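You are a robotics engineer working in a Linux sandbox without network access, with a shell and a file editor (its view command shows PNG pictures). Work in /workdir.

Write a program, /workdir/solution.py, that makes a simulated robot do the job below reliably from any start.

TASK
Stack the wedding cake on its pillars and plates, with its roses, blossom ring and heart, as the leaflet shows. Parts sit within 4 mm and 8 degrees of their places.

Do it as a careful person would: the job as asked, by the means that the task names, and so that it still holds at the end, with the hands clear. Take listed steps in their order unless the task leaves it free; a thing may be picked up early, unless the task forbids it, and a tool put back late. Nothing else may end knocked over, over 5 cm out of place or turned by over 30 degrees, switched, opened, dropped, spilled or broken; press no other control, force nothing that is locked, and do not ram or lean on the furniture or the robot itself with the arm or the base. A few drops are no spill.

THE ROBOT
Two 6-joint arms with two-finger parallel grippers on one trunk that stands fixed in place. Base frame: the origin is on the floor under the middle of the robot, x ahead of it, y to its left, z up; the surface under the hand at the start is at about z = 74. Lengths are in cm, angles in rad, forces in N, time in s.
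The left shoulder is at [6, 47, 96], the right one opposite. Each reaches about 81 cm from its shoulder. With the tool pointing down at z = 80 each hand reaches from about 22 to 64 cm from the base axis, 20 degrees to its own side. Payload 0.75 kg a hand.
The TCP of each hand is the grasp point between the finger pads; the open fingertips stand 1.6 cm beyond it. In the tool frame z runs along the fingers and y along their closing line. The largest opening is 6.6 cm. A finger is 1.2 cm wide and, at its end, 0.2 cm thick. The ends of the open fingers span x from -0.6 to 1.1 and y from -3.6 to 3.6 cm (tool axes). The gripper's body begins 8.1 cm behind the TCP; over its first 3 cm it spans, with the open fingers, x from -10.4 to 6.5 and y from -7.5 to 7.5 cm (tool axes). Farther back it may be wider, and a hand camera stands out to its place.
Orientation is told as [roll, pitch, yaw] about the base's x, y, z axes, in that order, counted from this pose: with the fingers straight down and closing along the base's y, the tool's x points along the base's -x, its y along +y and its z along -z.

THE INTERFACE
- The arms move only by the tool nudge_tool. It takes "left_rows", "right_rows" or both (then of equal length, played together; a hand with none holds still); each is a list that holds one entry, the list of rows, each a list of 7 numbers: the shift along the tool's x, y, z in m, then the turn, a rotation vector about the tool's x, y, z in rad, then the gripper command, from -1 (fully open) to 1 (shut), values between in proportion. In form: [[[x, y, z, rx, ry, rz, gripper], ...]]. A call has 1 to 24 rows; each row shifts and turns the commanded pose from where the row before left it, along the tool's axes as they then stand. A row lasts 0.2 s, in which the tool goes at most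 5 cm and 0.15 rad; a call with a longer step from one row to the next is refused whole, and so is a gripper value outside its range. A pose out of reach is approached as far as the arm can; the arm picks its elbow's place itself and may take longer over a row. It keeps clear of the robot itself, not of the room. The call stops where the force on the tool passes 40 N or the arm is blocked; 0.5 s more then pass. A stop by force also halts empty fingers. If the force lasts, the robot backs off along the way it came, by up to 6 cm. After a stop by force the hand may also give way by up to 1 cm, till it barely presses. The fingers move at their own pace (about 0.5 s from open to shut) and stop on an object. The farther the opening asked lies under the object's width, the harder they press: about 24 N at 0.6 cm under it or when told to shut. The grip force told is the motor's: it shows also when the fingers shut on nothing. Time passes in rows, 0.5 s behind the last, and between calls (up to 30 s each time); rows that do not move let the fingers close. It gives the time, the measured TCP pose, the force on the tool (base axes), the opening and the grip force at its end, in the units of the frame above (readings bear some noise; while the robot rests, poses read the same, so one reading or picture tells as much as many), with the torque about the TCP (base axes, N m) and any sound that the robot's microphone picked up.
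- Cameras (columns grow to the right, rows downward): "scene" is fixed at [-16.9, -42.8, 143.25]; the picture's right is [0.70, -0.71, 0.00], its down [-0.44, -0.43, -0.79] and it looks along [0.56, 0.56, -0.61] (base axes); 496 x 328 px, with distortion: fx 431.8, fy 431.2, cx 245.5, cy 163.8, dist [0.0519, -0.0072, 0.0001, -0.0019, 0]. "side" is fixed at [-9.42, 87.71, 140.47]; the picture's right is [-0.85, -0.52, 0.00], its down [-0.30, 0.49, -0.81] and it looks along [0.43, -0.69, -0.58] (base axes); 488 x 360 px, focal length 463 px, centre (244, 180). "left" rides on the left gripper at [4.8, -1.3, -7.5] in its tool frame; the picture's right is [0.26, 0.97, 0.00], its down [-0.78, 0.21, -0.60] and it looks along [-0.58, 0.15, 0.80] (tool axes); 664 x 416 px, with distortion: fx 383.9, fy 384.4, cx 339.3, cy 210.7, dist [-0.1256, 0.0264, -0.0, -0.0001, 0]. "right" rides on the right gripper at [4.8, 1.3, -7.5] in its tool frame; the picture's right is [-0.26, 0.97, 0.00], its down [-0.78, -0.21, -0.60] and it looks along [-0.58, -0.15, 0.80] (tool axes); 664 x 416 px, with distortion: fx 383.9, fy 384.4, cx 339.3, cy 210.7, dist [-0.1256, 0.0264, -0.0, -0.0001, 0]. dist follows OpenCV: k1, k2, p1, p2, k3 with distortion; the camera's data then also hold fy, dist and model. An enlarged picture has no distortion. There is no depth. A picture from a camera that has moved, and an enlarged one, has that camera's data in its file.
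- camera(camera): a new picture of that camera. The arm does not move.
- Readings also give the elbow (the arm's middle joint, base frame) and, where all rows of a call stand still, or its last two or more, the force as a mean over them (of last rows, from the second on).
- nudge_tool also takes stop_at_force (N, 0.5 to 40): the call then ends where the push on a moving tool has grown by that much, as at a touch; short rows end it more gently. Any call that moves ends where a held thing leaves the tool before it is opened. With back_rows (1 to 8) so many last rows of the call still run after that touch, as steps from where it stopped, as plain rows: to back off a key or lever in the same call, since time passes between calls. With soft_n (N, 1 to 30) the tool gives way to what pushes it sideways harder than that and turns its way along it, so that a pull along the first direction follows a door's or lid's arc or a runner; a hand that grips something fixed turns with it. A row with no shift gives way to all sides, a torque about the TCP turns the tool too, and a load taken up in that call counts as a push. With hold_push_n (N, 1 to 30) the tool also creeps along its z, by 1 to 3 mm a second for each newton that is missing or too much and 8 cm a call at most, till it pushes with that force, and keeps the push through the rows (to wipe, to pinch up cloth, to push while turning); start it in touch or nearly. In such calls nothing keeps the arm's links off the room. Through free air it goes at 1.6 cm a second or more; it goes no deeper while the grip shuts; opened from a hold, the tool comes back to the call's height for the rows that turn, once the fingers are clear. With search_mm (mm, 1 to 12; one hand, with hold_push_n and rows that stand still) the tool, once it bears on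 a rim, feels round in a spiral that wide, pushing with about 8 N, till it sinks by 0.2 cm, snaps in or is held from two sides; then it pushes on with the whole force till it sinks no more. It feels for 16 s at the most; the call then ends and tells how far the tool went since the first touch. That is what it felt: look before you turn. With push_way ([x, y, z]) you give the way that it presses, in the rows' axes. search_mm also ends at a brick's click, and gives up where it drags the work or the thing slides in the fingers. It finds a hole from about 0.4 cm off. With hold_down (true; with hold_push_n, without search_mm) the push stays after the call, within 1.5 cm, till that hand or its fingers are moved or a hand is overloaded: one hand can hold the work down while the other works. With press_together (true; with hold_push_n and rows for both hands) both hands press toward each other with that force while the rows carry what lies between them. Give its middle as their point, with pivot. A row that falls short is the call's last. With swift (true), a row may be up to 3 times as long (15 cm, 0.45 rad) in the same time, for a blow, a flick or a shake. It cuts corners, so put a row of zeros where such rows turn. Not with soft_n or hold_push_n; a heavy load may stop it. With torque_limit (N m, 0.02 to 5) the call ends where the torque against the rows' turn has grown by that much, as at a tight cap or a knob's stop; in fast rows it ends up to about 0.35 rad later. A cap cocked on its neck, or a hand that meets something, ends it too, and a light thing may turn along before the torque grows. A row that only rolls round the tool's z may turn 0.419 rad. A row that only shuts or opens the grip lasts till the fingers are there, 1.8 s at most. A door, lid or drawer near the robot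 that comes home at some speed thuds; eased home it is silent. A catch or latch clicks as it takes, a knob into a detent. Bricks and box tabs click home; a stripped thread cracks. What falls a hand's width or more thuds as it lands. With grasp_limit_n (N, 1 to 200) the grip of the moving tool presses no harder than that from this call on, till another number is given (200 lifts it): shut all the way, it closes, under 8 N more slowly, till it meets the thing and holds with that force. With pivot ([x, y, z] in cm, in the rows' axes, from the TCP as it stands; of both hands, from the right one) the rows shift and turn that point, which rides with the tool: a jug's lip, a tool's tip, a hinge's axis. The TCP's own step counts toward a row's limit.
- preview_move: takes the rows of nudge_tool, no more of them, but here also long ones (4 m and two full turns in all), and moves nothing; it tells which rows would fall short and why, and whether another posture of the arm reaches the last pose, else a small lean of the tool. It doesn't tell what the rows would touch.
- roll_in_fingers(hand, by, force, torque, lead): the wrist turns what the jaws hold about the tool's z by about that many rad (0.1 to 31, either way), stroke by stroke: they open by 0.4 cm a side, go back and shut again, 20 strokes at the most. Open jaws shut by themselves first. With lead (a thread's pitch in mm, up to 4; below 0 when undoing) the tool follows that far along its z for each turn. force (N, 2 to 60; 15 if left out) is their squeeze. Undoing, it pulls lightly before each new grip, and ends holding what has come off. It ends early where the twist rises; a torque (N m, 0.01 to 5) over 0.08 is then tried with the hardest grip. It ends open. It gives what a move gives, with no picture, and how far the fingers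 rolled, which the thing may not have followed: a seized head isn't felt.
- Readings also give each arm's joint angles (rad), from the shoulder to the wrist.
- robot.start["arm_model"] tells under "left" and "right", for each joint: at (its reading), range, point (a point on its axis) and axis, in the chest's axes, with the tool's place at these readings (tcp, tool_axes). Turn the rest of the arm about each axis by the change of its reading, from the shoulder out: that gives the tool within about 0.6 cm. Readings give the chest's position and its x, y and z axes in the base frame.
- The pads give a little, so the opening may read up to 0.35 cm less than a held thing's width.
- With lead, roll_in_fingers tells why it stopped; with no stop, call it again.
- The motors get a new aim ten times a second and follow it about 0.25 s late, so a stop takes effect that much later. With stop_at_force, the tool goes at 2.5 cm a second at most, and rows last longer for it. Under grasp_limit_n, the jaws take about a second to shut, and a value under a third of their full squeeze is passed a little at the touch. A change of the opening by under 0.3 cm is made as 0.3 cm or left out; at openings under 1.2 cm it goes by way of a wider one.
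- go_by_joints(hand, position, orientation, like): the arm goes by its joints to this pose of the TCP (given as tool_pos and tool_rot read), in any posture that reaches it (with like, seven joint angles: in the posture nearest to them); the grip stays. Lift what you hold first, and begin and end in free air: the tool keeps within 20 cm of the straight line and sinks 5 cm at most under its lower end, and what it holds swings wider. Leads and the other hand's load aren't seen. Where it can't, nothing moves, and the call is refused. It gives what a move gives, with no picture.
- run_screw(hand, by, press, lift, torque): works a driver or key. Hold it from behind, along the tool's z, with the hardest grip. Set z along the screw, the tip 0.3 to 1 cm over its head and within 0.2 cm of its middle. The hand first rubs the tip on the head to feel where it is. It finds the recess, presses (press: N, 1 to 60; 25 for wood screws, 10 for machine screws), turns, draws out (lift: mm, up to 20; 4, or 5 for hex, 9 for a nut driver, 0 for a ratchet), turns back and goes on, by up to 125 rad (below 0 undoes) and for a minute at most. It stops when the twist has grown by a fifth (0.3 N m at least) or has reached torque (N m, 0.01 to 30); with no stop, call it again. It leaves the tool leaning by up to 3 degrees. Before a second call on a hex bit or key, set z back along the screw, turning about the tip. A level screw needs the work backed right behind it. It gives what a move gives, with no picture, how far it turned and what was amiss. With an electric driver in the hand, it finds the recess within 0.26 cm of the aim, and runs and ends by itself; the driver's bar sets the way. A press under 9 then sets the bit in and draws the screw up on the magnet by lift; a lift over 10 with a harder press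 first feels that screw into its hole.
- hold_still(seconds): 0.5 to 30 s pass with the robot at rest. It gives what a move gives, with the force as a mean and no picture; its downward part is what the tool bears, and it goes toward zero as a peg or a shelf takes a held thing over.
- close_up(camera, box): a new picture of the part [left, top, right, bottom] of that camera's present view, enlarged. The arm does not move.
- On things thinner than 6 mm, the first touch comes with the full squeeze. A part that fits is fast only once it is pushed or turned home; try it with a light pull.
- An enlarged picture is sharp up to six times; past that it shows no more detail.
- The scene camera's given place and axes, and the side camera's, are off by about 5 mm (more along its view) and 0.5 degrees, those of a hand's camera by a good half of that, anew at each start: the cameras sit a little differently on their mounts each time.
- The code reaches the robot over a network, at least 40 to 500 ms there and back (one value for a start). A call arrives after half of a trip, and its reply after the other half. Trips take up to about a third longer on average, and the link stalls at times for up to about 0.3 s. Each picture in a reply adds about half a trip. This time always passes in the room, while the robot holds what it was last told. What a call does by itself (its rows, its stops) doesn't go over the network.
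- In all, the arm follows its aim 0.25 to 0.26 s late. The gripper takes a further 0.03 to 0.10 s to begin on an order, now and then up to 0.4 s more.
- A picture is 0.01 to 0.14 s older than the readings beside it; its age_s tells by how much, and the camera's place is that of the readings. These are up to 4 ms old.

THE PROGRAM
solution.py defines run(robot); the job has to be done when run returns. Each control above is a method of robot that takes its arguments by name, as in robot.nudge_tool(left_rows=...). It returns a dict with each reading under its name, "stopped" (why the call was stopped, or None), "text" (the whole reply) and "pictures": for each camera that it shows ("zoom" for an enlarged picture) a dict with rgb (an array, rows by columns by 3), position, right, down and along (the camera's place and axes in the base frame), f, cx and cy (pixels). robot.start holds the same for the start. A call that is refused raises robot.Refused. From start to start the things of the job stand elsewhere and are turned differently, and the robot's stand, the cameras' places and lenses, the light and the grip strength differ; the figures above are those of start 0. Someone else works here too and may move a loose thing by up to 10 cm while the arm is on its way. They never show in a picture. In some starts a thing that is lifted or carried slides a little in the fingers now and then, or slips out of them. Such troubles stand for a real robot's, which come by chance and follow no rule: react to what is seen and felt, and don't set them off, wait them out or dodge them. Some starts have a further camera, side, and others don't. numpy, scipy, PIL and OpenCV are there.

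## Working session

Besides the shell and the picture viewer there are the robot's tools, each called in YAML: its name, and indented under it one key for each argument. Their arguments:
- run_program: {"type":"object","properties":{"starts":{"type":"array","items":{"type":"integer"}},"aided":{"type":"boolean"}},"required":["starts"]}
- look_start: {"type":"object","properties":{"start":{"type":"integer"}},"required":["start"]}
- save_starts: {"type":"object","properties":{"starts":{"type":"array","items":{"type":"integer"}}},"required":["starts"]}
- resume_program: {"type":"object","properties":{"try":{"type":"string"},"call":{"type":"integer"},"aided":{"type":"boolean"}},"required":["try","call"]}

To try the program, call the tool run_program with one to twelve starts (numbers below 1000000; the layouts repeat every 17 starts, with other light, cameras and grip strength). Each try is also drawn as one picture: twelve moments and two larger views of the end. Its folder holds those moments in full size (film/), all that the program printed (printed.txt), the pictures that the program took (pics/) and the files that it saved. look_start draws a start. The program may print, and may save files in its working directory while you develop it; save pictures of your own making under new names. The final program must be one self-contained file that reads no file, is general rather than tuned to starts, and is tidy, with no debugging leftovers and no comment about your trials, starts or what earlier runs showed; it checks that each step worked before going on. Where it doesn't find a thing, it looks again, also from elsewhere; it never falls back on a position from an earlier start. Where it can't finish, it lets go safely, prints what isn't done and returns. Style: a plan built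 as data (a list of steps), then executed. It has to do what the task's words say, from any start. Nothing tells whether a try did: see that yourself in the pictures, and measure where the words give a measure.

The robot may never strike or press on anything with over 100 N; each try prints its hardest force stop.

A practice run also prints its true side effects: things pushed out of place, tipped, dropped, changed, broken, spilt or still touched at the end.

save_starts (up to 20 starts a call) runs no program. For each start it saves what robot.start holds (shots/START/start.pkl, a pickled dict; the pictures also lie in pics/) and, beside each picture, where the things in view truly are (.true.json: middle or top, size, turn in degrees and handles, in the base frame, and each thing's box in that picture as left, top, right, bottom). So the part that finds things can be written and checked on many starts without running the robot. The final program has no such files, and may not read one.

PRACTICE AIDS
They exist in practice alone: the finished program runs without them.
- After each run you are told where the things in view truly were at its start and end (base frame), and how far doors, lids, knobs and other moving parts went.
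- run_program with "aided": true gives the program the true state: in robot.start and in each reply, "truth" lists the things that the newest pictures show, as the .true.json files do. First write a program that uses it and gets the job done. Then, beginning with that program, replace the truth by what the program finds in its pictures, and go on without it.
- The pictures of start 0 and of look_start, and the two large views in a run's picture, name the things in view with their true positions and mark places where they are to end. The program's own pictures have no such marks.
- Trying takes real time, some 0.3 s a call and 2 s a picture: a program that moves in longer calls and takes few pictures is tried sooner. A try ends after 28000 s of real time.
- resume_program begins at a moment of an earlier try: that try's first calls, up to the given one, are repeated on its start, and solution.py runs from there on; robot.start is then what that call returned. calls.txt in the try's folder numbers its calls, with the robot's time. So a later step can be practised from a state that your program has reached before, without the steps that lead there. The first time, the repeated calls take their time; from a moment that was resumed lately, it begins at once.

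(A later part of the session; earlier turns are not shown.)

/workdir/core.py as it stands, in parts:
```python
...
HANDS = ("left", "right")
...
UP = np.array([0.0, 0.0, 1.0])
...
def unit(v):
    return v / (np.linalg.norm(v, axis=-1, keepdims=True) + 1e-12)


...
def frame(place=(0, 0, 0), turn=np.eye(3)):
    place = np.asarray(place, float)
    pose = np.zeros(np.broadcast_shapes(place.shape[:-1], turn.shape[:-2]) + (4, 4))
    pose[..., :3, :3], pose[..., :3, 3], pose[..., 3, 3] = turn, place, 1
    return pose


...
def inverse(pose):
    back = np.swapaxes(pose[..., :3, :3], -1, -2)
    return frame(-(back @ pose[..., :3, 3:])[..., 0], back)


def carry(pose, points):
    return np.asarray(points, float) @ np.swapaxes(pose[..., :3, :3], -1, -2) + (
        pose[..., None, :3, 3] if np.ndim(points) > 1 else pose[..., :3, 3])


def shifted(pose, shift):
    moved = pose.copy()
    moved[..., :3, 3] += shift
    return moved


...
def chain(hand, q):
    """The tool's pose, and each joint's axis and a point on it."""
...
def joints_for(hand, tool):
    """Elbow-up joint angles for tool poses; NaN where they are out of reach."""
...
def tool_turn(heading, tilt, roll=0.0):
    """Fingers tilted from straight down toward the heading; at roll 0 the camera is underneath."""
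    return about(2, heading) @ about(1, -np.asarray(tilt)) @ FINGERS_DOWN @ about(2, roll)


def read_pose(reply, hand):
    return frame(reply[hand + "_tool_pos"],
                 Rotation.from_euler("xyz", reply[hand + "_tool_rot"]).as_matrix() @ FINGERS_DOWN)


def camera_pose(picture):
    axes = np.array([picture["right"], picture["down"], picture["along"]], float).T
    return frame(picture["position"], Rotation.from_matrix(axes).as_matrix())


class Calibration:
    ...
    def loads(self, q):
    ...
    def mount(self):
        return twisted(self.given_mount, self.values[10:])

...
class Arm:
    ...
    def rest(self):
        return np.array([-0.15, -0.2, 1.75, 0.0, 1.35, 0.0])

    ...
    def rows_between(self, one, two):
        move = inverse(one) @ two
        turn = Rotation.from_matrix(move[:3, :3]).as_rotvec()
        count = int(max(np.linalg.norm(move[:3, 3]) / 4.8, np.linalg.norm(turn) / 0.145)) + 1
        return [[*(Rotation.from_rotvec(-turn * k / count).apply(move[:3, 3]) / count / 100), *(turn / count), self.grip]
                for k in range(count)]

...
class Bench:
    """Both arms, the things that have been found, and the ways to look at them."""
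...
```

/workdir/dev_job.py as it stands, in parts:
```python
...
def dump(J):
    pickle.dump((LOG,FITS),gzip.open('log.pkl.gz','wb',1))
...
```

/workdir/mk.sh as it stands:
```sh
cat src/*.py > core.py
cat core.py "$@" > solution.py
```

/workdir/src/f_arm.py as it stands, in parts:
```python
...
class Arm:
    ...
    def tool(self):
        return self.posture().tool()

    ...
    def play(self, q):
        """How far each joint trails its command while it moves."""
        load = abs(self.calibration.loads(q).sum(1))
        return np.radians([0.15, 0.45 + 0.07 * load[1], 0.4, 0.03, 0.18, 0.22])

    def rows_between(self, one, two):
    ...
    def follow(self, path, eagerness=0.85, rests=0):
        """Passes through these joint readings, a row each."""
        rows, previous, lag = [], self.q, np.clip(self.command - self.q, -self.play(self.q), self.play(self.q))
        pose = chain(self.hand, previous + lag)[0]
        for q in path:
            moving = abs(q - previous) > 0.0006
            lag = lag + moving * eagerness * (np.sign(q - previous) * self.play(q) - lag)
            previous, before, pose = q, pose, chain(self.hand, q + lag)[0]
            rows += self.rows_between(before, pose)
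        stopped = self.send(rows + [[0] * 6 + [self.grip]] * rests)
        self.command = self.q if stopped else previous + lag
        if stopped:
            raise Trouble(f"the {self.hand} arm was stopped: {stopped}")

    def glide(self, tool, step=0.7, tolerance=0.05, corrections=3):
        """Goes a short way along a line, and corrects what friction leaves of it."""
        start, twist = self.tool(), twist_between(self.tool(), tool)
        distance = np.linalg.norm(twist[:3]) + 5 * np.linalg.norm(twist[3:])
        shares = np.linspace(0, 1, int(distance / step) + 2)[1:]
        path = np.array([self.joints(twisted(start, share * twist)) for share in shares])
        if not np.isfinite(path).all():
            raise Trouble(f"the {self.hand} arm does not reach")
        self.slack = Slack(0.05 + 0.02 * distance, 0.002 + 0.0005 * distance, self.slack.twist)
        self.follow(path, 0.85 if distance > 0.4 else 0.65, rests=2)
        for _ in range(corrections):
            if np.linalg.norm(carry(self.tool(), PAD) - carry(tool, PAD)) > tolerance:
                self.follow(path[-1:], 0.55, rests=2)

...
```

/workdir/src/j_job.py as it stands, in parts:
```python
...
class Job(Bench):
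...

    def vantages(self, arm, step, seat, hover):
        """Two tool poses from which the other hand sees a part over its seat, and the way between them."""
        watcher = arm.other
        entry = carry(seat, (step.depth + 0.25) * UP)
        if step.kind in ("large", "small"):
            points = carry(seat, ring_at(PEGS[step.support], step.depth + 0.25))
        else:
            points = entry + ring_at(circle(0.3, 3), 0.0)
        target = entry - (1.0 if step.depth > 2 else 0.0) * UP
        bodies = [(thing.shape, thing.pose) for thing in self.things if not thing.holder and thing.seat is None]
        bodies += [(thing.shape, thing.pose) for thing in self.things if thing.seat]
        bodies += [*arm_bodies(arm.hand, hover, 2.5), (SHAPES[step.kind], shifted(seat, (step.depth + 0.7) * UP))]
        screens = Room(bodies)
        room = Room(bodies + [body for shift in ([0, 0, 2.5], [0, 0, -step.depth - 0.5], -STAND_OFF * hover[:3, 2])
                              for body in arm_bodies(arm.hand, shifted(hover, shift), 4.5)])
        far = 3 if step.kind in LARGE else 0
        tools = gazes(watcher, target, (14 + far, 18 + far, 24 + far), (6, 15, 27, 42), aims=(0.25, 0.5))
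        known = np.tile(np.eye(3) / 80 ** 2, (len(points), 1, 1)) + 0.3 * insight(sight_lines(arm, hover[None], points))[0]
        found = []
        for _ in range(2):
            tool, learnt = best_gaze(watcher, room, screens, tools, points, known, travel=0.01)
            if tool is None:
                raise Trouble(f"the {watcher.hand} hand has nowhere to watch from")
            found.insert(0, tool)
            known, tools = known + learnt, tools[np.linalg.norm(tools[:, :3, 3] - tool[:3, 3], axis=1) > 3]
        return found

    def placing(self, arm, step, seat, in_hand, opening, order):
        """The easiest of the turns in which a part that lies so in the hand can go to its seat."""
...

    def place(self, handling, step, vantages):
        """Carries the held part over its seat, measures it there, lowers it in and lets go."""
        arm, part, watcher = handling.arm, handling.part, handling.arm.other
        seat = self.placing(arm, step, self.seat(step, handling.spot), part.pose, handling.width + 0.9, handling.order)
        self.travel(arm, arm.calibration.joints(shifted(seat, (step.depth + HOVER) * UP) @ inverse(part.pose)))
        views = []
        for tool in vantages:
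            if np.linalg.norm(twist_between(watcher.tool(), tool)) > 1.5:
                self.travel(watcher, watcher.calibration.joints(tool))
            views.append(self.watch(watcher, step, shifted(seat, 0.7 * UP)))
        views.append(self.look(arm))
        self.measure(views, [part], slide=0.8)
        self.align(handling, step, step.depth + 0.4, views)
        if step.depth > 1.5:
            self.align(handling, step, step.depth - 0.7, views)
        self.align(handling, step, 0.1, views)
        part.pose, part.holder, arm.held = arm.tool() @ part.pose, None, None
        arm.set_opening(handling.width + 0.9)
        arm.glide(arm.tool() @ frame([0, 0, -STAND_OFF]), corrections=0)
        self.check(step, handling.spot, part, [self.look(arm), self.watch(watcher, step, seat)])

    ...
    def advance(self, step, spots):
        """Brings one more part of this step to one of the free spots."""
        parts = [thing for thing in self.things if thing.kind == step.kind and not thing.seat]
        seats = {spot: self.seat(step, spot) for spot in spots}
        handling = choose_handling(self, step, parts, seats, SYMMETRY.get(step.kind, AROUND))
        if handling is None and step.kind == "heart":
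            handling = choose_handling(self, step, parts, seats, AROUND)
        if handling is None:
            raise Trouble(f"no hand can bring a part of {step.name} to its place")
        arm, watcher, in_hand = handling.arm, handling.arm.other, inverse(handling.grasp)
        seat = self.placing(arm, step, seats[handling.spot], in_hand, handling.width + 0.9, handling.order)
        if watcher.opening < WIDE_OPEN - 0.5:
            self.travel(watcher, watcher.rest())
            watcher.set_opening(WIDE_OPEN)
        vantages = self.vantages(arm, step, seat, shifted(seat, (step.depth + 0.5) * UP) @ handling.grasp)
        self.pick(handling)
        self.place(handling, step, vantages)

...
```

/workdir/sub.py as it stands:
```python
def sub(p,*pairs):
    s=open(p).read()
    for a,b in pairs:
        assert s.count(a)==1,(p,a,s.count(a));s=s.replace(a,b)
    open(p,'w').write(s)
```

```bash
cd /workdir; cat sub.py; cat > /tmp/e.py <<'E'
import sys;sys.path.insert(0,'/workdir')
from sub import sub
sub('src/f_arm.py',
('''        """How far each joint trails its command while it moves."""
        load = abs(self.calibration.loads(q).sum(1))
        return np.radians([0.15, 0.45 + 0.07 * load[1], 0.4, 0.03, 0.18, 0.22])
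''','''        """How far each joint's command leads it while it turns backward, and while it turns forward."""
        load = abs(self.calibration.loads(q).sum(1))
        return np.radians([[-0.15, -0.15 - 0.17 * load[1], -0.4, -0.03, -0.2, -0.15], [0.15, 0.6, 0.5, 0.03, 0.2, 0.15]])
'''),
('''np.clip(self.command - self.q, -self.play(self.q), self.play(self.q))''','''np.clip(self.command - self.q, *self.play(self.q))'''),
('''(np.sign(q - previous) * self.play(q) - lag)''','''(np.where(q < previous, *self.play(q)) - lag)'''),
('''self.follow(path[-1:], 0.55, rests=2)''','''self.follow(path[-1:], 0.7, rests=2)'''),
('''0.85 if distance > 0.4 else 0.65''','''0.85 if distance > 0.4 else 0.75'''))
sub('src/j_job.py',
('''    def vantages(self, arm, step, seat, hover):
        """Two tool poses from which the other hand sees a part over its seat, and the way between them."""
        watcher = arm.other
''','''    def vantages(self, arm, step, seat):
        """Two tool poses from which the other hand sees the held part over its seat; the better one comes last."""
        watcher, hover = arm.other, shifted(seat, (step.depth + 0.5) * UP) @ inverse(arm.held.pose)
'''),
('''        bodies = [(thing.shape, thing.pose) for thing in self.things if not thing.holder and thing.seat is None]
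        bodies += [(thing.shape, thing.pose) for thing in self.things if thing.seat]
''','''        bodies = [(thing.shape, thing.pose) for thing in self.things if not thing.holder]
'''),
('''            known, tools = known + learnt, tools[np.linalg.norm(tools[:, :3, 3] - tool[:3, 3], axis=1) > 3]
''','''            sights = unit(carry(np.r_[[tool], tools], watcher.calibration.mount()[None, :3, 3])[:, 0] - entry)
            known, tools = known + learnt, tools[sights[1:] @ sights[0] < 0.9]
'''),
('''    def place(self, handling, step, vantages):''','''    def place(self, handling, step):'''),
('''        for tool in vantages:''','''        for tool in self.vantages(arm, step, seat):'''),
('''        arm, watcher, in_hand = handling.arm, handling.arm.other, inverse(handling.grasp)
        seat = self.placing(arm, step, seats[handling.spot], in_hand, handling.width + 0.9, handling.order)
''','''        watcher = handling.arm.other
'''),
('''        vantages = self.vantages(arm, step, seat, shifted(seat, (step.depth + 0.5) * UP) @ handling.grasp)
''',''),
('''self.place(handling, step, vantages)''','''self.place(handling, step)'''))
E
python3 /tmp/e.py; sh mk.sh dev_job.py
```

```text
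def sub(p,*pairs):
    s=open(p).read()
    for a,b in pairs:
        assert s.count(a)==1,(p,a,s.count(a));s=s.replace(a,b)
    open(p,'w').write(s)
```

run_program:
  starts: [0,6]

```text
start 0: the program ran to its end; ended at 1869 s after 1053 calls; force stops 0; side effects: none; picture: runs/016_start0/film.png
truly, at the start (base frame, cm): bottom cake tier middle [37.1, 14.5, 78.1], turned -87.0 degrees; pink sugar rose middle [35.8, 31.8, 76.4], turned -88.0 degrees; pink sugar rose middle [35.6, -1.3, 76.4], turned -90.0 degrees; pink sugar rose middle [35.6, 37.0, 76.4], turned -88.0 degrees; pink sugar rose middle [35.6, -6.5, 76.4], turned -90.0 degrees; red sugar rose middle [30.2, 31.5, 76.6], turned -88.0 degrees; long pillar middle [46.0, 32.1, 77.9], turned -88.0 degrees; long pillar middle [48.4, -0.2, 77.9], turned 175.0 degrees; long pillar middle [46.3, 40.7, 77.9], turned 49.0 degrees; long pillar middle [47.2, -8.6, 77.9], turned 80.0 degrees; large separator plate middle [33.2, -17.1, 76.5], turned -90.0 degrees; middle cake tier middle [47.0, 53.5, 78.0], turned -52.0 degrees; red sugar rose middle [30.0, -1.3, 76.6], turned -90.0 degrees; short pillar middle [41.0, 32.0, 77.1], turned -88.0 degrees; short pillar middle [40.8, -1.3, 77.1], turned -90.0 degrees; short pillar middle [40.8, 37.1, 77.1], turned -88.0 degrees
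truly, at the end (base frame, cm): bottom cake tier middle [37.1, 14.3, 78.1], turned -88.0 degrees; pink sugar rose middle [44.3, 14.5, 82.1], turned -106.0 degrees; pink sugar rose middle [29.9, 14.0, 82.1], turned -81.0 degrees; pink sugar rose middle [36.8, 21.4, 82.1], turned -128.0 degrees; pink sugar rose middle [37.4, 7.0, 82.1], turned -89.0 degrees; red sugar rose middle [37.2, 14.4, 94.1], turned -112.0 degrees; long pillar middle [40.7, 18.1, 83.6], turned -98.0 degrees; long pillar middle [33.3, 17.9, 83.6], turned 139.0 degrees; long pillar middle [41.0, 10.7, 83.6], turned 48.0 degrees; long pillar middle [33.6, 10.4, 83.6], turned 122.0 degrees; large separator plate middle [37.2, 14.3, 87.7], turned -88.0 degrees; middle cake tier middle [37.3, 14.4, 90.3], turned -88.0 degrees; red sugar rose middle [37.1, 14.2, 82.9], turned -109.0 degrees; short pillar middle [39.8, 17.2, 94.0], turned -100.0 degrees; short pillar middle [40.0, 11.8, 94.0], turned -102.0 degrees; short pillar middle [34.4, 17.0, 94.0], turned -37.0 degrees
stacked 20 1188 s cpu 92 MB 256 pics 355 calls 1054 t 1867.9

start 6: the program ran to its end; ended at 1663 s after 972 calls; force stops 0; side effects: none; picture: runs/016_start6/film.png
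truly, at the start (base frame, cm): bottom cake tier middle [31.3, 10.5, 78.1], turned -90.0 degrees; pink sugar rose middle [30.6, 26.3, 76.4], turned -90.0 degrees; pink sugar rose middle [30.6, -6.3, 76.4], turned -90.0 degrees; pink sugar rose middle [28.9, 33.1, 76.4], turned 176.0 degrees; pink sugar rose middle [30.6, -11.5, 76.4], turned -90.0 degrees; red sugar rose middle [25.0, 26.3, 76.6], turned -90.0 degrees; long pillar middle [40.8, 26.3, 77.9], turned -90.0 degrees; long pillar middle [40.8, -6.3, 77.9], turned -90.0 degrees; long pillar middle [45.3, 26.8, 77.9], turned 35.0 degrees; long pillar middle [40.8, -11.5, 77.9], turned -90.0 degrees; large separator plate middle [28.2, -22.1, 76.5], turned -90.0 degrees; middle cake tier middle [44.5, 44.6, 78.0], turned -44.0 degrees; red sugar rose middle [25.0, -6.3, 76.6], turned -90.0 degrees; short pillar middle [37.4, 33.1, 77.1], turned 123.0 degrees; short pillar middle [35.8, -6.3, 77.1], turned -90.0 degrees; short pillar middle [33.6, 32.7, 77.1], turned 139.0 degrees
truly, at the end (base frame, cm): bottom cake tier middle [31.1, 10.6, 78.1], turned -89.0 degrees; pink sugar rose middle [38.4, 10.7, 82.1], turned -108.0 degrees; pink sugar rose middle [31.3, 3.4, 82.1], turned -64.0 degrees; pink sugar rose middle [31.1, 17.8, 82.1], turned -179.0 degrees; pink sugar rose middle [24.0, 10.5, 82.1], turned -93.0 degrees; red sugar rose middle [31.0, 10.6, 94.1], turned -72.0 degrees; long pillar middle [34.8, 14.4, 83.6], turned -109.0 degrees; long pillar middle [27.5, 6.8, 83.6], turned -61.0 degrees; long pillar middle [27.3, 14.2, 83.6], turned 27.0 degrees; long pillar middle [34.9, 6.9, 83.6], turned -29.0 degrees; large separator plate middle [31.1, 10.5, 87.7], turned -179.0 degrees;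 middle cake tier middle [31.0, 10.5, 90.3], turned -89.0 degrees; red sugar rose middle [31.2, 10.6, 82.9], turned -110.0 degrees; short pillar middle [28.2, 13.2, 94.0], turned 151.0 degrees; short pillar middle [33.7, 7.8, 94.0], turned -120.0 degrees; short pillar middle [33.7, 13.2, 94.0], turned 129.0 degrees
stacked 20 1022 s cpu 90 MB 303 pics 323 calls 973 t 1662.3
```

View /workdir/runs/016_start0/film.png

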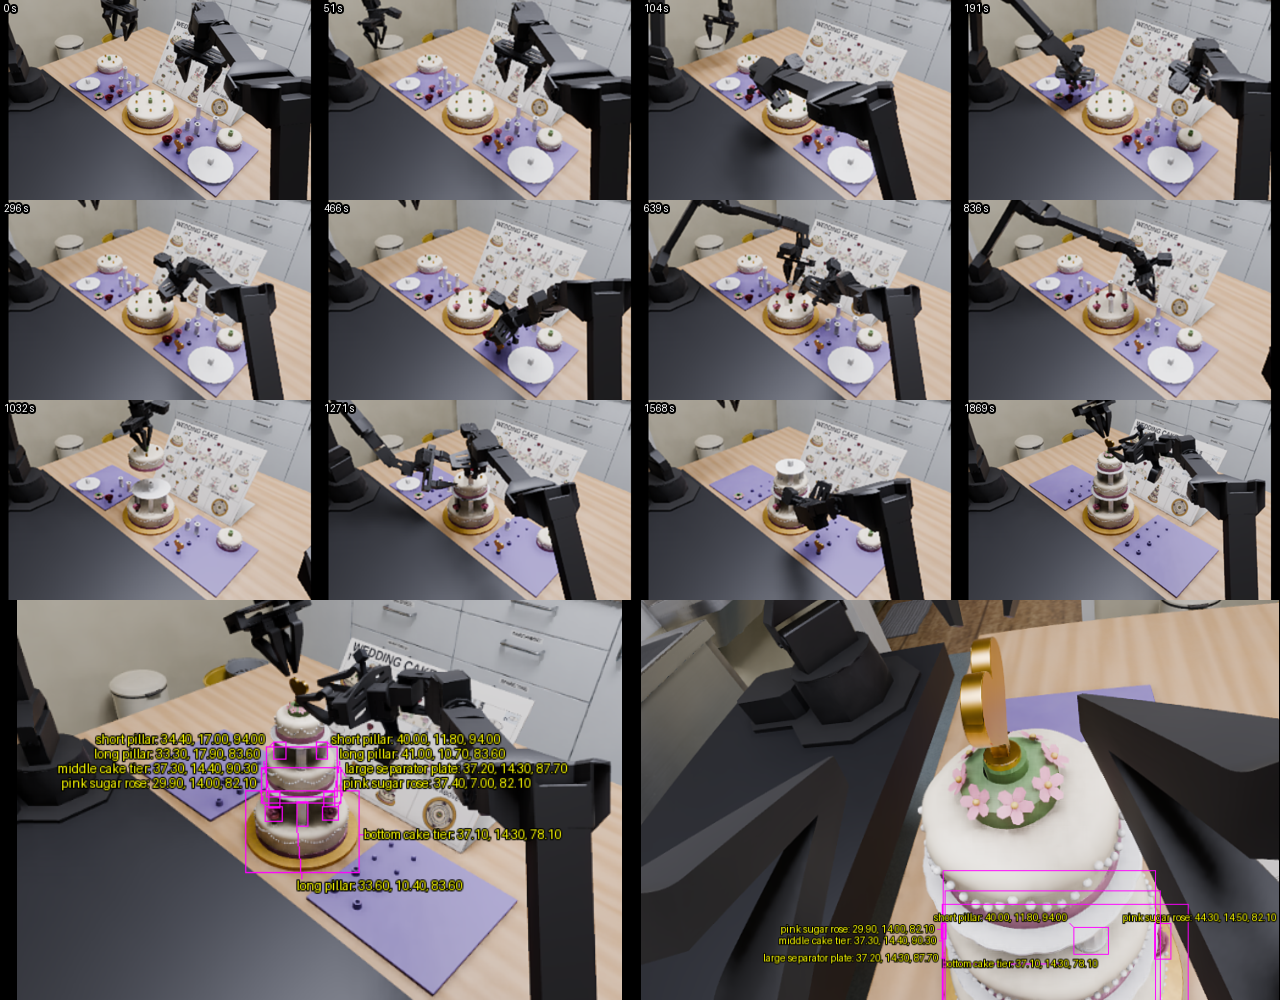

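```bash
cd /workdir; grep -E "PICK|CHECK|shut|STOP|EXC" runs/016_start0/notes.txt | cut -c1-130; ls runs/016_start0 runs/016_start0/film
```

```text
62 PICK pink left [35.53 32.12 74.9 ] lean 0 tilt 30  spot 0 gap 1.6 cost 0.0
70   shut 2.62
96   CHECK True [-0.57  0.43 -0.5  -0.2   1.24 -0.  ]
96 PICK pink left [35.32 37.33 74.85] lean 0 tilt 30  spot 1 gap 1.6 cost 0.0
103   shut 2.59
122   CHECK True [ 0.01 -0.09 -0.11 -0.09 -0.35  0.  ]
124 PICK pink right [35.78 -6.24 74.81] lean 0 tilt 30  spot 3 gap 1.6 cost 0.0
132   shut 2.5
186   CHECK True [-0.77  0.29 -0.21  0.6   2.36 -0.  ]
188 PICK pink left [35.63 -0.94 74.9 ] lean 0 tilt 30  spot 2 gap 1.6 cost 0.0
197   shut 2.62
233   CHECK True [ 0.19 -0.49 -0.17 -0.81 -0.97  0.  ]
235 PICK red right [30.17 -1.01 74.93] lean 0 tilt 42  spot 0 gap 1.6 cost -2.1
243   shut 3.21
298   CHECK True [-0.04 -0.23 -1.01 -2.51  2.94 -0.  ]
300 PICK long left [45.75 32.54 74.83] lean 0 tilt 30  spot 0 gap 1.6 cost 0.0
309   shut 1.81
358   CHECK True [ 1.17  0.56  2.4   0.34 -0.1   0.  ]
358 PICK long left [45.98 41.17 74.85] lean 1 tilt 30  spot 3 gap 1.6 cost 0.0
367   shut 1.71
407   CHECK True [-0.12 -0.75 -0.02 -0.14 -0.47  0.  ]
410 PICK long right [47.37 -8.27 74.86] lean 0 tilt 30  spot 2 gap 1.6 cost 0.0
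419   shut 1.76
448   CHECK True [ 0.04  0.79 -0.14  0.25 -0.34  0.  ]
450 PICK long left [48.48  0.2  74.83] lean 1 tilt 30  spot 1 gap 1.6 cost 0.0
461   shut 1.69
483   CHECK True [-0.05  0.82  0.15  0.21 -0.09  0.  ]
485 PICK large right [ 33.45 -16.96  74.87] lean 0 tilt 42  spot 0 gap 1.6 cost 0.3
495   shut 1.32
549   CHECK True [ 1.28  0.04  2.72 -2.53 -0.75  1.02]
551 PICK middle left [46.49 53.97 74.83] lean 0 tilt 15  spot 0 gap 1.6 cost 0.2
561   shut 1.5
623   CHECK True [ 0.11  0.08 -2.16  2.36  1.34  0.37]
623 PICK red left [29.99 31.81 74.81] lean 1 tilt 30  spot 0 gap 1.6 cost 0.0
633   shut 3.19
663   CHECK True [-0.4   2.18 -1.   -3.38  0.53 -0.  ]
665 PICK short right [41.68 -4.77 74.85] lean 1 tilt 30  spot 2 gap 1.6 cost 0.0
674   shut 1.73
716   CHECK True [ 0.45 -0.3   0.23  0.29  0.08  0.  ]
716 PICK short right [40.91 -1.07 74.85] lean 0 tilt 42  spot 3 gap 1.6 cost 0.0
724   shut 1.71
764   CHECK True [-0.35 -0.29  0.41 -0.31 -0.29 -0.  ]
766 PICK short left [40.73 32.31 74.84] lean 0 tilt 30  spot 0 gap 1.6 cost 0.0
775   shut 1.8
794   CHECK True [-0.53  0.84  2.1  -0.42 -0.05  0.  ]
794 PICK short left [40.5  37.57 74.85] lean 1 tilt 30  spot 1 gap 1.6 cost 0.0
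803   shut 1.77
827   CHECK True [-0.22 -0.25  0.22 -0.34  0.37  0.  ]
827 PICK small left [30.29 48.35 74.85] lean 0 tilt 15  spot 0 gap 1.6 cost 0.1
836   shut 1.3
867   CHECK True [ 0.7   0.12  1.01 -0.02  0.7   0.39]
869 PICK top right [ 46.1  -15.49  74.72] lean 0 tilt 54  spot 0 gap 1.6 cost 0.4
880   shut 1.5
943   CHECK True [-0.08 -1.25 -1.39  3.01  0.61 -0.2 ]
945 PICK ring left [28.58 37.78 74.77] lean 1 tilt 0  spot 0 gap 1.6 cost 1.2
954   shut 3.74
1019   CHECK True [-0.99 -0.27 -0.91 -1.33  3.27 -0.02]
1019 PICK heart left [30.21 -6.4  74.98] lean 1 tilt 30  spot 0 gap 1.6 cost 0.0
1030   shut 0.53
1054   CHECK True [-0.61 -1.09  1.77 -1.28  0.38  0.01]
runs/016_start0:
calls.txt
film
film.png
log.pkl.gz
notes.txt
pics
printed.txt
solution.py
survey.pkl

runs/016_start0/film:
00_0s.png
01_51s.png
02_104s.png
03_191s.png
04_296s.png
05_466s.png
06_639s.png
07_836s.png
08_1032s.png
09_1271s.png
10_1568s.png
11_1869s.png
```

```bash
cd /workdir; awk '$1>=243 && $1<=358' runs/016_start0/notes.txt | cut -c1-150 | sed 's/  */ /g; s/slack.*//'
```

```text
243 shut 3.21
244 glide 1 [ 0.57 2.3 3.7 0.03 -0.25 0.06]
254 fit#31 3 bot 0.61/90 red 0.56/23 moved [-2.07 0.14 0.4 -0.17 6.04 1.08] 
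258 glide 4 [-0.69 -0.84 -1.39 -0.37 0.38 -0.09]
260 fit#32 5 bot 0.63/154 red 0.57/38 moved [-0.21 0.05 -0.01 0.66 -0.61 0.16] 
264 glide 4 [-0.13 0.34 -0.02 -0.19 -0.16 -0.05]
266 fit#33 5 bot 0.65/157 red 0.65/37 moved [-1.14 0.08 0.28 0.68 -5.02 0.98] 
270 glide 4 [-0.12 -1.31 0.59 -0.09 -0.17 -0.03]
272 fit#34 5 bot 0.65/153 red 0.61/38 moved [-0.16 -0.01 0.05 0.62 -0.85 0.38] 
276 glide 4 [ 1.53 0.7 4.7 0.01 -0.11 0.26]
278 fit#35 5 bot 0.65/147 red 0.55/35 moved [0.06 0.04 0. 0.07 0.29 0.29] 
278 align 1.54 [ 1.3 2.72 5.85 0.31 -0.3 0. ]
280 glide 2 [-0.15 -1.63 -1.08 -0.35 0.13 0.15]
282 fit#36 5 bot 0.65/133 red 0.49/23 moved [0.53 0.28 0.75 0.03 3.35 0.34] 
284 glide 2 [ 0.67 -0.13 0.03 0.27 0.23 -0.12]
286 fit#37 5 bot 0.61/121 red 0.37/13 moved [-0.24 0.19 0.59 0.91 0.81 -0.85] 
288 glide 2 [ 0.56 0.67 -0.29 -0.09 -0.1 -0.08]
290 fit#38 5 bot 0.58/116 red 0.36/11 moved [-0.32 0.22 0.02 0.03 0.64 -0.07] 
292 glide 2 [ 0.57 -0.93 -0.49 -0.29 -0.24 0.15]
294 fit#39 5 bot 0.58/115 red 0.32/10 moved [ 0.12 0.5 -0.03 -0.44 0.91 0.59] 
294 align 0.10 [ 0.68 1.25 1.18 0.49 -1.15 0. ]
296 glide 1 [-5.04 0.43 -2.05 -0.19 0.75 0.41]
298 fit#40 2 bot 0.62/50 red 0.33/3 moved [ 0.64 1.02 -0.83 -2.02 1.79 0.21] 
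298 CHECK True [-0.04 -0.23 -1.01 -2.51 2.94 -0. ]
300 PICK long left [45.75 32.54 74.83] lean 0 tilt 30 spot 0 gap 1.6 cost 0.0
305 fit#41 1 lon 0.68/19 moved [-0.78 -0.36 0.13 -0.17 0.22 0.89] 
307 glide 2 [ 2.26 2.02 0.4 0.16 -0.27 0.18]
308 glide 1 [ 0.05 0.22 -0.19 0.17 -0.08 -0.06]
309 shut 1.81
310 glide 1 [-0.96 -0.09 0.74 -0.01 0. 0.02]
318 fit#42 3 bot 0.58/63 lon 0.71/31 moved [-0.19 -0.21 0.31 -0.03 -0.42 0.28] 
322 glide 4 [-0.32 0.75 -1.58 0.14 -0.03 0.11]
324 fit#43 5 bot 0.53/106 lon 0.72/57 moved [ 0.08 -0.02 -0.11 0.09 0.02 0.15] 
328 glide 4 [-0.26 -0.09 0.85 -0.05 0.17 0.17]
330 fit#44 5 bot 0.48/117 lon 0.73/69 moved [ 0.06 0.02 -0.07 -0.13 0.03 -0.18] 
334 glide 4 [ 1.7 -1.08 1.01 -0.03 -0.39 -0.07]
336 fit#45 5 bot 0.49/104 lon 0.72/56 moved [ 0.02 -0.05 -0.3 -0.37 -0.24 -0.55] 
340 glide 4 [-0.79 0.89 -2.19 0.21 0.18 0.21]
342 fit#46 5 bot 0.51/105 lon 0.71/56 moved [-0. 0.02 0.03 -0.8 0.01 -1.35] 
342 align 1.34 [-1.16 1.57 -1.97 0.27 0.25 -0. ]
344 glide 2 [-0.43 -0.21 -0.3 -0.02 0.12 -0.18]
346 fit#47 5 bot 0.48/98 lon 0.71/56 moved [-0.27 -0.28 0.16 0.48 -0.11 0.17] 
348 glide 2 [-0.69 -0.31 -0.6 -0.25 0.11 -0.04]
350 fit#48 5 bot 0.46/94 lon 0.71/58 moved [-0.47 -0.16 0.26 0.63 -0.2 0.61] 
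352 glide 2 [ 0.31 -0.05 -0.3 0.28 0.17 0.29]
354 fit#49 5 bot 0.43/90 lon 0.68/59 moved [ 0.01 -0.52 0.15 0.84 0.53 0.11] 
354 align 0.10 [-0.24 -0.37 -0.89 -0.33 0.36 -0. ]
356 glide 1 [0.76 1.44 0.46 0.58 0.19 0.28]
358 fit#50 2 bot 0.49/47 lon 0.72/28 moved [0.93 0.2 0.52 0.01 0.26 0.78] 
358 CHECK True [ 1.17 0.56 2.4 0.34 -0.1 0. ]
358 PICK long left [45.98 41.17 74.85] lean 1 tilt 30 spot 3 gap 1.6 cost 0.0
```

```bash
cd /workdir; awk '$1>=485 && $1<=623' runs/016_start0/notes.txt | sed 's/  */ /g; s/slack.*//' | grep -v glide | cut -c1-170; grep -E "PICK|CHECK|STOP|EXC" runs/016_start6/notes.txt | sed 's/  */ /g' | cut -c1-100 | paste - -
```

```text
485 PICK large right [ 33.45 -16.96 74.87] lean 0 tilt 42 spot 0 gap 1.6 cost 0.3
489 fit#70 1 lar 0.72/18 moved [ 0.18 0.21 -0.04 0.21 0.02 -0.15] 
495 shut 1.32
505 fit#71 3 bot 0.35/30 lar 0.72/54 moved [-4.13 -0.16 1.34 -0.08 -0.04 -0.21] 
511 fit#72 5 bot 0.37/56 lar 0.74/85 moved [-0.1 -0.06 0.13 0.23 0.06 0.23] 
517 fit#73 5 bot 0.37/52 lar 0.78/72 moved [-0. 0. 0. 0.05 -0.07 0.02] 
523 fit#74 5 bot 0.37/79 lar 0.75/85 moved [-0.02 -0.01 0.01 0.03 0.02 -0.05] 
529 fit#75 5 bot 0.37/79 lar 0.74/86 moved [ 0.07 0.02 -0.07 -0.02 0.02 -0.02] 
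529 align 1.17 [ 0.14 2.03 3.79 0.09 -0.21 0.11]
533 fit#76 5 bot 0.34/79 lar 0.71/81 moved [ 0.09 0.05 -0.08 -0.09 0.24 0.11] 
537 fit#77 5 bot 0.26/79 lar 0.70/78 moved [-0.04 0.19 0.02 -0.53 0.11 0.29] 
541 fit#78 5 bot 0.21/77 lar 0.74/73 moved [ 0.11 0.18 -0.2 -0.42 0.17 0.22] 
545 fit#79 5 bot 0.20/77 lar 0.76/72 moved [ 0.01 0.07 0.07 -0.4 0.22 -0.16] 
545 align 0.10 [ 0.09 2.79 0.07 0.36 0.2 -0.42]
549 fit#80 2 bot 0.34/26 lar 0.54/37 moved [ 0.92 2.5 1.79 -2.17 -0.56 0.6 ] 
549 CHECK True [ 1.28 0.04 2.72 -2.53 -0.75 1.02]
551 PICK middle left [46.49 53.97 74.83] lean 0 tilt 15 spot 0 gap 1.6 cost 0.2
555 fit#81 1 mid 0.77/23 moved [ 0.12 -0.4 -0.12 -0.01 0.03 -0.38] 
561 shut 1.5
571 fit#82 3 bot 0.34/32 lar 0.73/38 mid 0.50/50 moved [ 0.05 0.16 -0.53 0.19 -0.13 1.02] 
577 fit#83 5 bot 0.40/46 lar 0.74/58 mid 0.47/77 moved [ 0.24 -0.24 0.02 0.85 0.31 1.84] 
583 fit#84 5 bot 0.48/29 lar 0.79/39 mid 0.40/85 moved [ 0.1 0.06 -0.4 0.29 -0.17 1.9 ] 
589 fit#85 5 bot 0.50/44 lar 0.79/61 mid 0.44/89 moved [ 0.29 0.2 -0.45 0.2 0.02 1.42] 
595 fit#86 5 bot 0.50/46 lar 0.80/64 mid 0.46/91 moved [-0.23 -0.17 0.1 0.81 -0.16 2.89] 
595 align 2.74 [-1.53 0.83 -1.27 -0.16 0.56 2.7 ]
599 fit#87 5 bot 0.51/46 lar 0.74/57 mid 0.69/82 moved [-0.5 0.35 0.9 1.29 0.15 5.13] 
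603 fit#88 5 bot 0.50/45 lar 0.60/48 mid 0.72/70 moved [ 0. -0.19 0.08 0.22 0.03 -0.05] 
607 fit#89 5 bot 0.50/44 lar 0.45/41 mid 0.72/72 moved [-0.02 0.19 0.08 -0.22 0.04 0.01] 
611 fit#90 5 bot 0.49/44 lar 0.39/42 mid 0.72/72 moved [-0.03 0.07 0. -0.09 -0.04 0.02] 
611 align 1.64 [ 0.05 -0.48 -0.91 -0.41 -0.16 -0.42]
615 fit#91 5 bot 0.50/44 lar 0.43/37 mid 0.72/77 moved [ 0.02 -0.12 -0.03 0.13 -0.01 -0.03] 
619 fit#92 5 bot 0.51/44 lar 0.46/28 mid 0.71/84 moved [ 0.05 0.05 0.05 -0.05 0.09 0.02] 
619 align 0.10 [-0.57 0.39 0.11 0.39 -0.24 -0.48]
623 fit#93 2 bot 0.48/14 lar 0.49/7 mid 0.75/45 moved [-1.09 0.89 -3.08 2.99 1.05 -0.1 ] 
623 CHECK True [ 0.11 0.08 -2.16 2.36 1.34 0.37]
623 PICK red left [29.99 31.81 74.81] lean 1 tilt 30 spot 0 gap 1.6 cost 0.0
65 PICK pink left [31.69 25.71 74.75] lean 0 tilt 30 spot 0 gap 1.6 cost 0.0	94 CHECK True [-0.19 0.54 -0.26 -0.1 0.11 -0. ]
96 PICK pink right [ 31.2 -12.32 74.8 ] lean 0 tilt 30 spot 2 gap 1.6 cost 0.0	144 CHECK True [-0.5 -0.29 -0.27 0.48 -0.15 0. ]
144 PICK pink right [31.27 -6.97 74.87] lean 0 tilt 30 spot 3 gap 1.6 cost 0.0	181 CHECK True [ 0.77 -0.31 -0.48 0.01 0.2 0. ]
183 PICK pink left [30.06 32.47 74.85] lean 0 tilt 30 spot 1 gap 1.6 cost 0.0	220 CHECK True [-0.81 -0.27 0.01 -0.68 1.44 0. ]
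222 PICK red right [25.5 -6.88 74.92] lean 0 tilt 30 spot 0 gap 1.6 cost -2.0	267 CHECK True [-1.39 0.32 -0.23 0.54 1.37 0. ]
269 PICK long left [41.85 25.42 74.84] lean 0 tilt 30 spot 0 gap 1.6 cost 0.0	310 CHECK True [ 0.31 -1.02 -0.1 -0.21 -0.32 -0. ]
312 PICK long right [41.41 -7.3 74.83] lean 0 tilt 30 spot 2 gap 1.6 cost 0.0	347 CHECK True [-0.54 -0.4 -0.19 0.08 -0.31 -0. ]
349 PICK long left [46.37 25.83 74.86] lean 0 tilt 30 spot 1 gap 1.6 cost 0.0	404 CHECK True [-0.95 -0.41 0.09 0.08 0.02 0. ]
407 PICK long right [ 41.34 -12.5 74.83] lean 0 tilt 30 spot 3 gap 1.6 cost 0.0	468 CHECK True [-0.42 -0.15 0.09 -0.65 0.17 -0. ]
468 PICK large right [ 28.54 -23. 74.84] lean 0 tilt 30 spot 0 gap 1.6 cost 0.1	512 CHECK True [-0.78 1.48 0.7 -0.6 -0.62 0.2 ]
514 PICK middle left [45.79 43.72 74.89] lean 0 tilt 15 spot 0 gap 1.6 cost 0.2	566 CHECK True [ 0.15 0.09 -0.14 0.96 0.95 0.36]
566 PICK red left [26.06 25.62 74.88] lean 0 tilt 30 spot 0 gap 1.6 cost 0.0	606 CHECK True [-0.27 -0.5 -0.32 0.43 -2.65 0.01]
606 PICK short left [38.54 32.34 74.86] lean 1 tilt 30 spot 2 gap 1.6 cost 0.0	644 CHECK True [-0.04 0.37 0.18 0.39 -0.23 0. ]
646 PICK short right [36.42 -7.29 74.85] lean 1 tilt 30 spot 0 gap 1.6 cost 0.0	684 CHECK True [-0.66 -0.25 0.28 0.47 -0.14 0. ]
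686 PICK short left [34.7 31.97 74.85] lean 1 tilt 30 spot 1 gap 1.6 cost 0.0	716 CHECK True [-0.8 -0.31 0.49 0.99 -0.07 0.01]
719 PICK short right [ 37.86 -11.04 74.85] lean 1 tilt 30 spot 3 gap 1.6 cost 0.0	765 CHECK True [-0.28 0.16 0.32 -0.25 -0.2 -0. ]
767 PICK small left [27.41 42.15 74.86] lean 0 tilt 15 spot 0 gap 1.6 cost 0.1	818 CHECK True [ 0.69 -0.51 1.47 0.75 1.16 -0.85]
820 PICK top right [ 41.24 -21.9 74.67] lean 1 tilt 42 spot 0 gap 1.6 cost 0.3	879 CHECK True [-0.74 1.28 0.37 1.69 0.78 -0.06]
881 PICK ring left [25.07 31.65 74.79] lean 1 tilt 0 spot 0 gap 1.6 cost 1.1	926 CHECK True [-1.07 0.71 -0.68 0.34 3.45 -0.02]
926 PICK heart left [ 25.54 -12.3 74.95] lean 1 tilt 30 spot 0 gap 1.6 cost 0.0	973 CHECK True [ 0.08 0.07 3.28 -1.09 -0.03 0.54]
```

```bash
cd /workdir; cat > t17.py <<'E'
from dl import *
L=load(sys.argv[1])[0];a,b=int(sys.argv[2]),int(sys.argv[3]);cmd={};last={}
f=lambda v:' '.join('%5.2f'%x for x in v)
for i,(n,k,r) in enumerate(L):
    if n=='start':
        for h in HANDS: cmd[h]=read_pose(r,h)
    if n=='close_up' and a<=i<b and len(sys.argv)>4:
        h=k['camera'];m=inverse(read_pose(L[0][2],h))@camera_pose(L[0][2]['pictures'][h]);q=joints_for(h,camera_pose(r['pictures']['zoom'])@inverse(m));print(i,h[0],'pic dq',f(np.degrees(q-last[h])))
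    if n!='nudge_tool': continue
    for h in HANDS:
        q=joints_for(h,read_pose(r,h))
        if h+'_rows' in k:
            c0=joints_for(h,cmd[h])
            for row in k[h+'_rows'][0]: cmd[h]=cmd[h]@frame(np.array(row[:3])*100,Rotation.from_rotvec(row[3:6]).as_matrix())
            c=joints_for(h,cmd[h])
            if a<=i<b: print(i,h[0],len(k[h+'_rows'][0]),'dc',f(np.degrees(c-c0)),'| dq',f(np.degrees(q-last[h])),'| lag',f(np.degrees(c-q)),'|',f(10*(chain(h,q)[0]-chain(h,last[h])[0])[:3,3]))
        last[h]=q
E
python3 t17.py runs/016_start0 254 278 p;python3 t17.py runs/016_start0 505 529
```

```text
254 r 6 dc -0.75 -5.08 10.86 12.90 -11.90 -14.39 | dq -0.65 -3.17 11.18 12.55 -12.17 -14.07 | lag -0.09 -1.88  0.18  0.44 -0.31 -0.05 | -0.20 -8.20 -10.30
255 r 3 dc  0.23  1.78 -0.76  0.95 -0.07 -0.75 | dq -0.03 -0.05  0.11  1.55 -0.22 -1.40 | lag  0.18 -0.05 -0.68 -0.16 -0.16  0.61 | -0.60  1.20  1.40
256 r 3 dc  0.08  0.55 -0.52 -0.60  0.33  0.66 | dq  0.04  0.05 -1.10 -1.04  0.54  1.18 | lag  0.21  0.45 -0.10  0.28 -0.37  0.08 |  1.50  2.80  5.50
257 r 3 dc  0.03  0.15  0.80  0.45 -0.39 -0.53 | dq  0.02  0.00  0.60  1.00 -0.78 -1.31 | lag  0.22  0.60  0.09 -0.27  0.01  0.87 | -0.30 -0.40 -2.20
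258 r pic dq -0.15 -0.13  0.51  0.52 -0.16 -0.66
259 l pic dq  0.03 -0.04  0.19  0.26  0.14 -0.34
260 r 3 dc  0.05  0.41 -1.50 -2.06  1.66  2.56 | dq  0.04  0.56 -1.38 -2.08  2.02  2.80 | lag  0.24  0.45 -0.02 -0.24 -0.34  0.63 | -1.40  0.30 -1.90
261 r 3 dc -0.25 -1.86  0.79  0.46 -0.55 -0.83 | dq  0.01  0.02  0.91  0.51 -0.75 -0.88 | lag -0.02 -1.43 -0.15 -0.29 -0.14  0.68 | -0.70 -2.10 -5.00
262 r 3 dc -0.14 -0.56 -0.67 -0.04  0.34  0.22 | dq -0.01 -0.03 -0.38 -1.16  0.19  1.41 | lag -0.15 -1.96 -0.44  0.83  0.01 -0.51 |  1.60  0.10  1.80
263 r 3 dc -0.13 -0.27  0.54  1.14  0.03 -1.38 | dq -0.23 -0.31  0.25  1.94 -0.01 -2.10 | lag -0.05 -1.91 -0.14  0.03  0.05  0.20 |  0.40  0.20  3.50
264 r pic dq -0.19 -0.14  0.58  0.33 -0.19 -0.64
265 l pic dq -0.06  0.00  0.12  0.05  0.14 -0.20
266 r 5 dc  0.86  4.50 -7.11 -12.21  7.82 12.22 | dq  0.53  1.94 -6.57 -11.66  7.31 11.65 | lag  0.28  0.65 -0.68 -0.52  0.56  0.77 |  2.30  1.70  1.60
267 r 3 dc  0.14  0.05  0.67 -0.35  0.22  0.05 | dq  0.29  0.40 -0.47 -1.31  1.17  0.98 | lag  0.14  0.30  0.46  0.43 -0.38 -0.16 | -3.20 -0.90 -4.50
268 r 3 dc -0.26 -1.91  0.61  0.95 -0.96 -0.94 | dq -0.05  0.06 -0.10  0.79 -0.27 -0.77 | lag -0.07 -1.66  1.16  0.60 -1.07 -0.32 |  0.20  1.40  1.10
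269 r 3 dc -0.09 -0.59  0.68  0.17 -0.67 -0.16 | dq -0.09 -0.04  0.12  0.33 -0.45 -0.15 | lag -0.07 -2.21  1.72  0.43 -1.30 -0.33 |  1.30  0.30  0.70
270 r pic dq -0.15 -0.28  0.79  0.36 -0.40 -0.50
271 l pic dq  0.04 -0.08  0.13  0.18 -0.00 -0.26
272 r 3 dc  0.29  2.31 -2.15 -1.72  1.98  1.87 | dq  0.01 -0.02 -0.79 -1.16  0.83  1.01 | lag  0.21  0.13  0.35 -0.13 -0.16  0.53 |  1.40  0.20  3.50
273 r 3 dc  0.02  0.49 -0.13 -0.16  0.56  0.30 | dq  0.03  0.65 -0.87 -0.83  1.29  0.89 | lag  0.20 -0.03  1.09  0.54 -0.89 -0.05 | -0.70 -1.00 -4.50
274 r 3 dc -0.02 -1.86  0.87  0.67 -0.74 -0.59 | dq -0.01 -0.02  0.47  0.71 -0.24 -0.59 | lag  0.20 -1.87  1.50  0.50 -1.39 -0.06 | -1.40 -0.50 -2.10
275 r 3 dc  0.00 -0.55  0.36 -0.06 -0.50  0.01 | dq  0.14 -0.46  1.21  0.13 -1.41  0.05 | lag  0.06 -1.96  0.64  0.31 -0.48 -0.10 | -0.70 -0.30 -0.40
276 r pic dq -0.15 -0.24  0.79  0.41 -0.40 -0.50
277 l pic dq -0.04 -0.07  0.13  0.06  0.04 -0.21
505 r 4 dc -0.62 -3.24  3.50  1.50 -2.41 -1.74 | dq -0.37 -0.54  2.67  1.38 -2.02 -1.53 | lag -0.15 -2.41  0.91  0.23 -0.85 -0.12 |  1.80 -3.00 -7.40
506 r 3 dc -0.16 -0.68  0.78  0.39 -0.57 -0.47 | dq -0.14 -0.71  0.64  0.09 -0.43 -0.16 | lag -0.17 -2.39  1.05  0.53 -1.00 -0.43 |  1.70 -1.00  4.60
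507 r 3 dc -0.02  0.03  0.12  0.30 -0.14 -0.30 | dq -0.03 -0.10  0.16  0.15 -0.11 -0.15 | lag -0.15 -2.26  1.01  0.68 -1.02 -0.58 |  0.10 -0.10  0.40
508 r 3 dc  0.02  1.90 -0.15  0.13  0.02 -0.11 | dq -0.04 -0.04  0.68  0.49 -0.57 -0.95 | lag -0.09 -0.32  0.18  0.32 -0.42  0.25 | -0.30 -0.30 -2.80
511 r 3 dc  0.09  0.44 -0.62  0.16  0.57  0.23 | dq  0.03 -0.09  0.17  0.26  0.07  0.47 | lag -0.03  0.20 -0.61  0.22  0.08  0.01 | -1.20 -0.00  0.10
512 r 3 dc -0.25  0.02 -0.07  0.07  0.26 -0.68 | dq -0.19  0.22 -0.49  0.18  0.40 -0.80 | lag -0.09  0.00 -0.20  0.11 -0.07  0.13 |  1.40 -0.30  0.50
513 r 3 dc  0.02 -1.85  0.78 -0.12 -0.33  0.24 | dq  0.01 -0.14  0.16 -0.60 -0.01  0.73 | lag -0.08 -1.71  0.42  0.60 -0.39 -0.36 |  0.80 -1.20 -0.40
514 r 3 dc  0.02 -0.52  0.26  0.49 -0.13 -0.62 | dq  0.03  0.07 -0.26 -0.04  0.11  0.13 | lag -0.09 -2.30  0.94  1.13 -0.63 -1.10 | -0.10  0.60  0.80
517 r 3 dc  0.17  2.03 -1.08  0.09  0.60 -0.02 | dq  0.07 -0.11  0.03  0.55  0.02 -0.49 | lag  0.01 -0.15 -0.16  0.67 -0.05 -0.63 | -1.70  1.20  1.90
518 r 3 dc -0.25  0.45  0.58 -0.03  0.01 -0.23 | dq -0.11 -0.08  0.20  0.40 -0.09 -0.65 | lag -0.14  0.38  0.21  0.24  0.04 -0.22 |  0.30 -0.30  0.30
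519 r 3 dc -0.05  0.23  0.02 -0.43  0.09  0.41 | dq -0.05  0.35 -0.16 -0.45  0.58  0.28 | lag -0.14  0.25  0.39  0.26 -0.45 -0.09 | -0.10 -1.90 -4.50
520 r 3 dc -0.00 -1.89  0.26  0.04 -0.52  0.09 | dq -0.12  0.06 -0.13  0.11 -0.00 -0.01 | lag -0.02 -1.70  0.77  0.20 -0.97  0.00 |  1.30 -0.20  0.30
523 r 3 dc  0.18  1.56 -1.06 -0.22 -0.01  0.50 | dq  0.02 -0.10  0.10 -0.28 -0.55  0.35 | lag  0.15 -0.04 -0.39  0.26 -0.42  0.16 |  1.60  0.50  0.80
524 r 3 dc -0.03  0.34 -0.04  0.31  0.35 -0.30 | dq -0.03  0.04 -0.60  0.17  0.23  0.08 | lag  0.16  0.26  0.18  0.40 -0.31 -0.22 |  0.60  1.30  3.60
525 r 3 dc  0.01  0.01  0.72  0.13 -0.01 -0.36 | dq  0.05 -0.01  0.51  0.42 -0.01 -0.81 | lag  0.12  0.28  0.39  0.12 -0.31  0.23 | -2.20 -0.50 -2.80
526 r 3 dc -0.21  0.01  0.07 -0.28 -0.01  0.45 | dq -0.01  0.03  0.35 -0.13 -0.21  0.53 | lag -0.08  0.25  0.12 -0.04 -0.11  0.15 |  0.20 -0.90 -2.70
```

```bash
cd /workdir; cat > dev_exp.py <<'E'

import pickle
def run(robot):
    B=Bench(robot);out=[]
    cmd={h:read_pose(robot.start,h) for h in HANDS}
    def go(h,qs,rests,tag):
        rows=[]
        for q in qs:
            p=chain(h,q)[0];rows+=B.arms[h].rows_between(cmd[h],p);cmd[h]=p
        rows+=[[0]*6+[-1]]*rests
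        rows=np.array(rows,float).tolist()
        for s in range(0,len(rows),24): r=robot.nudge_tool(**{h+'_rows':[rows[s:s+24]]})
        out.append((tag,h,joints_for(h,cmd[h]),joints_for(h,read_pose(r,h)),np.array(r[h+'_joint angles']),r['t']))
    for h,place,head,tilt in (('left',[40,18,99],-0.7,0.5),('right',[37,8,99],1.05,0.73)):
        q0=joints_for(h,cmd[h]);q=joints_for(h,frame(place,tool_turn(head,tilt)))
        go(h,q0+np.linspace(0,1,12)[1:,None]*(q-q0),2,'go')
        for n,c in((3,10),(1,10),(12,6)):
            for _ in range(c): go(h,[],n,'rest%d'%n)
        for j,st,n in((0,.15,5),(1,.3,9),(2,.3,6),(3,.3,4),(4,.3,4),(5,.3,3)):
            for s in [1]*n+[-1]*2*n+[1]*n:
                q=q+np.eye(6)[j]*np.radians(st*s);go(h,[q],2,'j%d'%j)
        T=chain(h,q)[0]
        for rep in range(12):
            go(h,[joints_for(h,shifted(T,z*UP)) for z in (0.8,1.6,1.6,1.1,0.7,0.4,0.15,0)],2,'again')
        go(h,q+np.linspace(0,1,12)[1:,None]*(B.arms[h].rest()-q),2,'go')
    pickle.dump(out,open('exp.pkl','wb'))
E
sh mk.sh dev_exp.py
```

```text
(no output)
```

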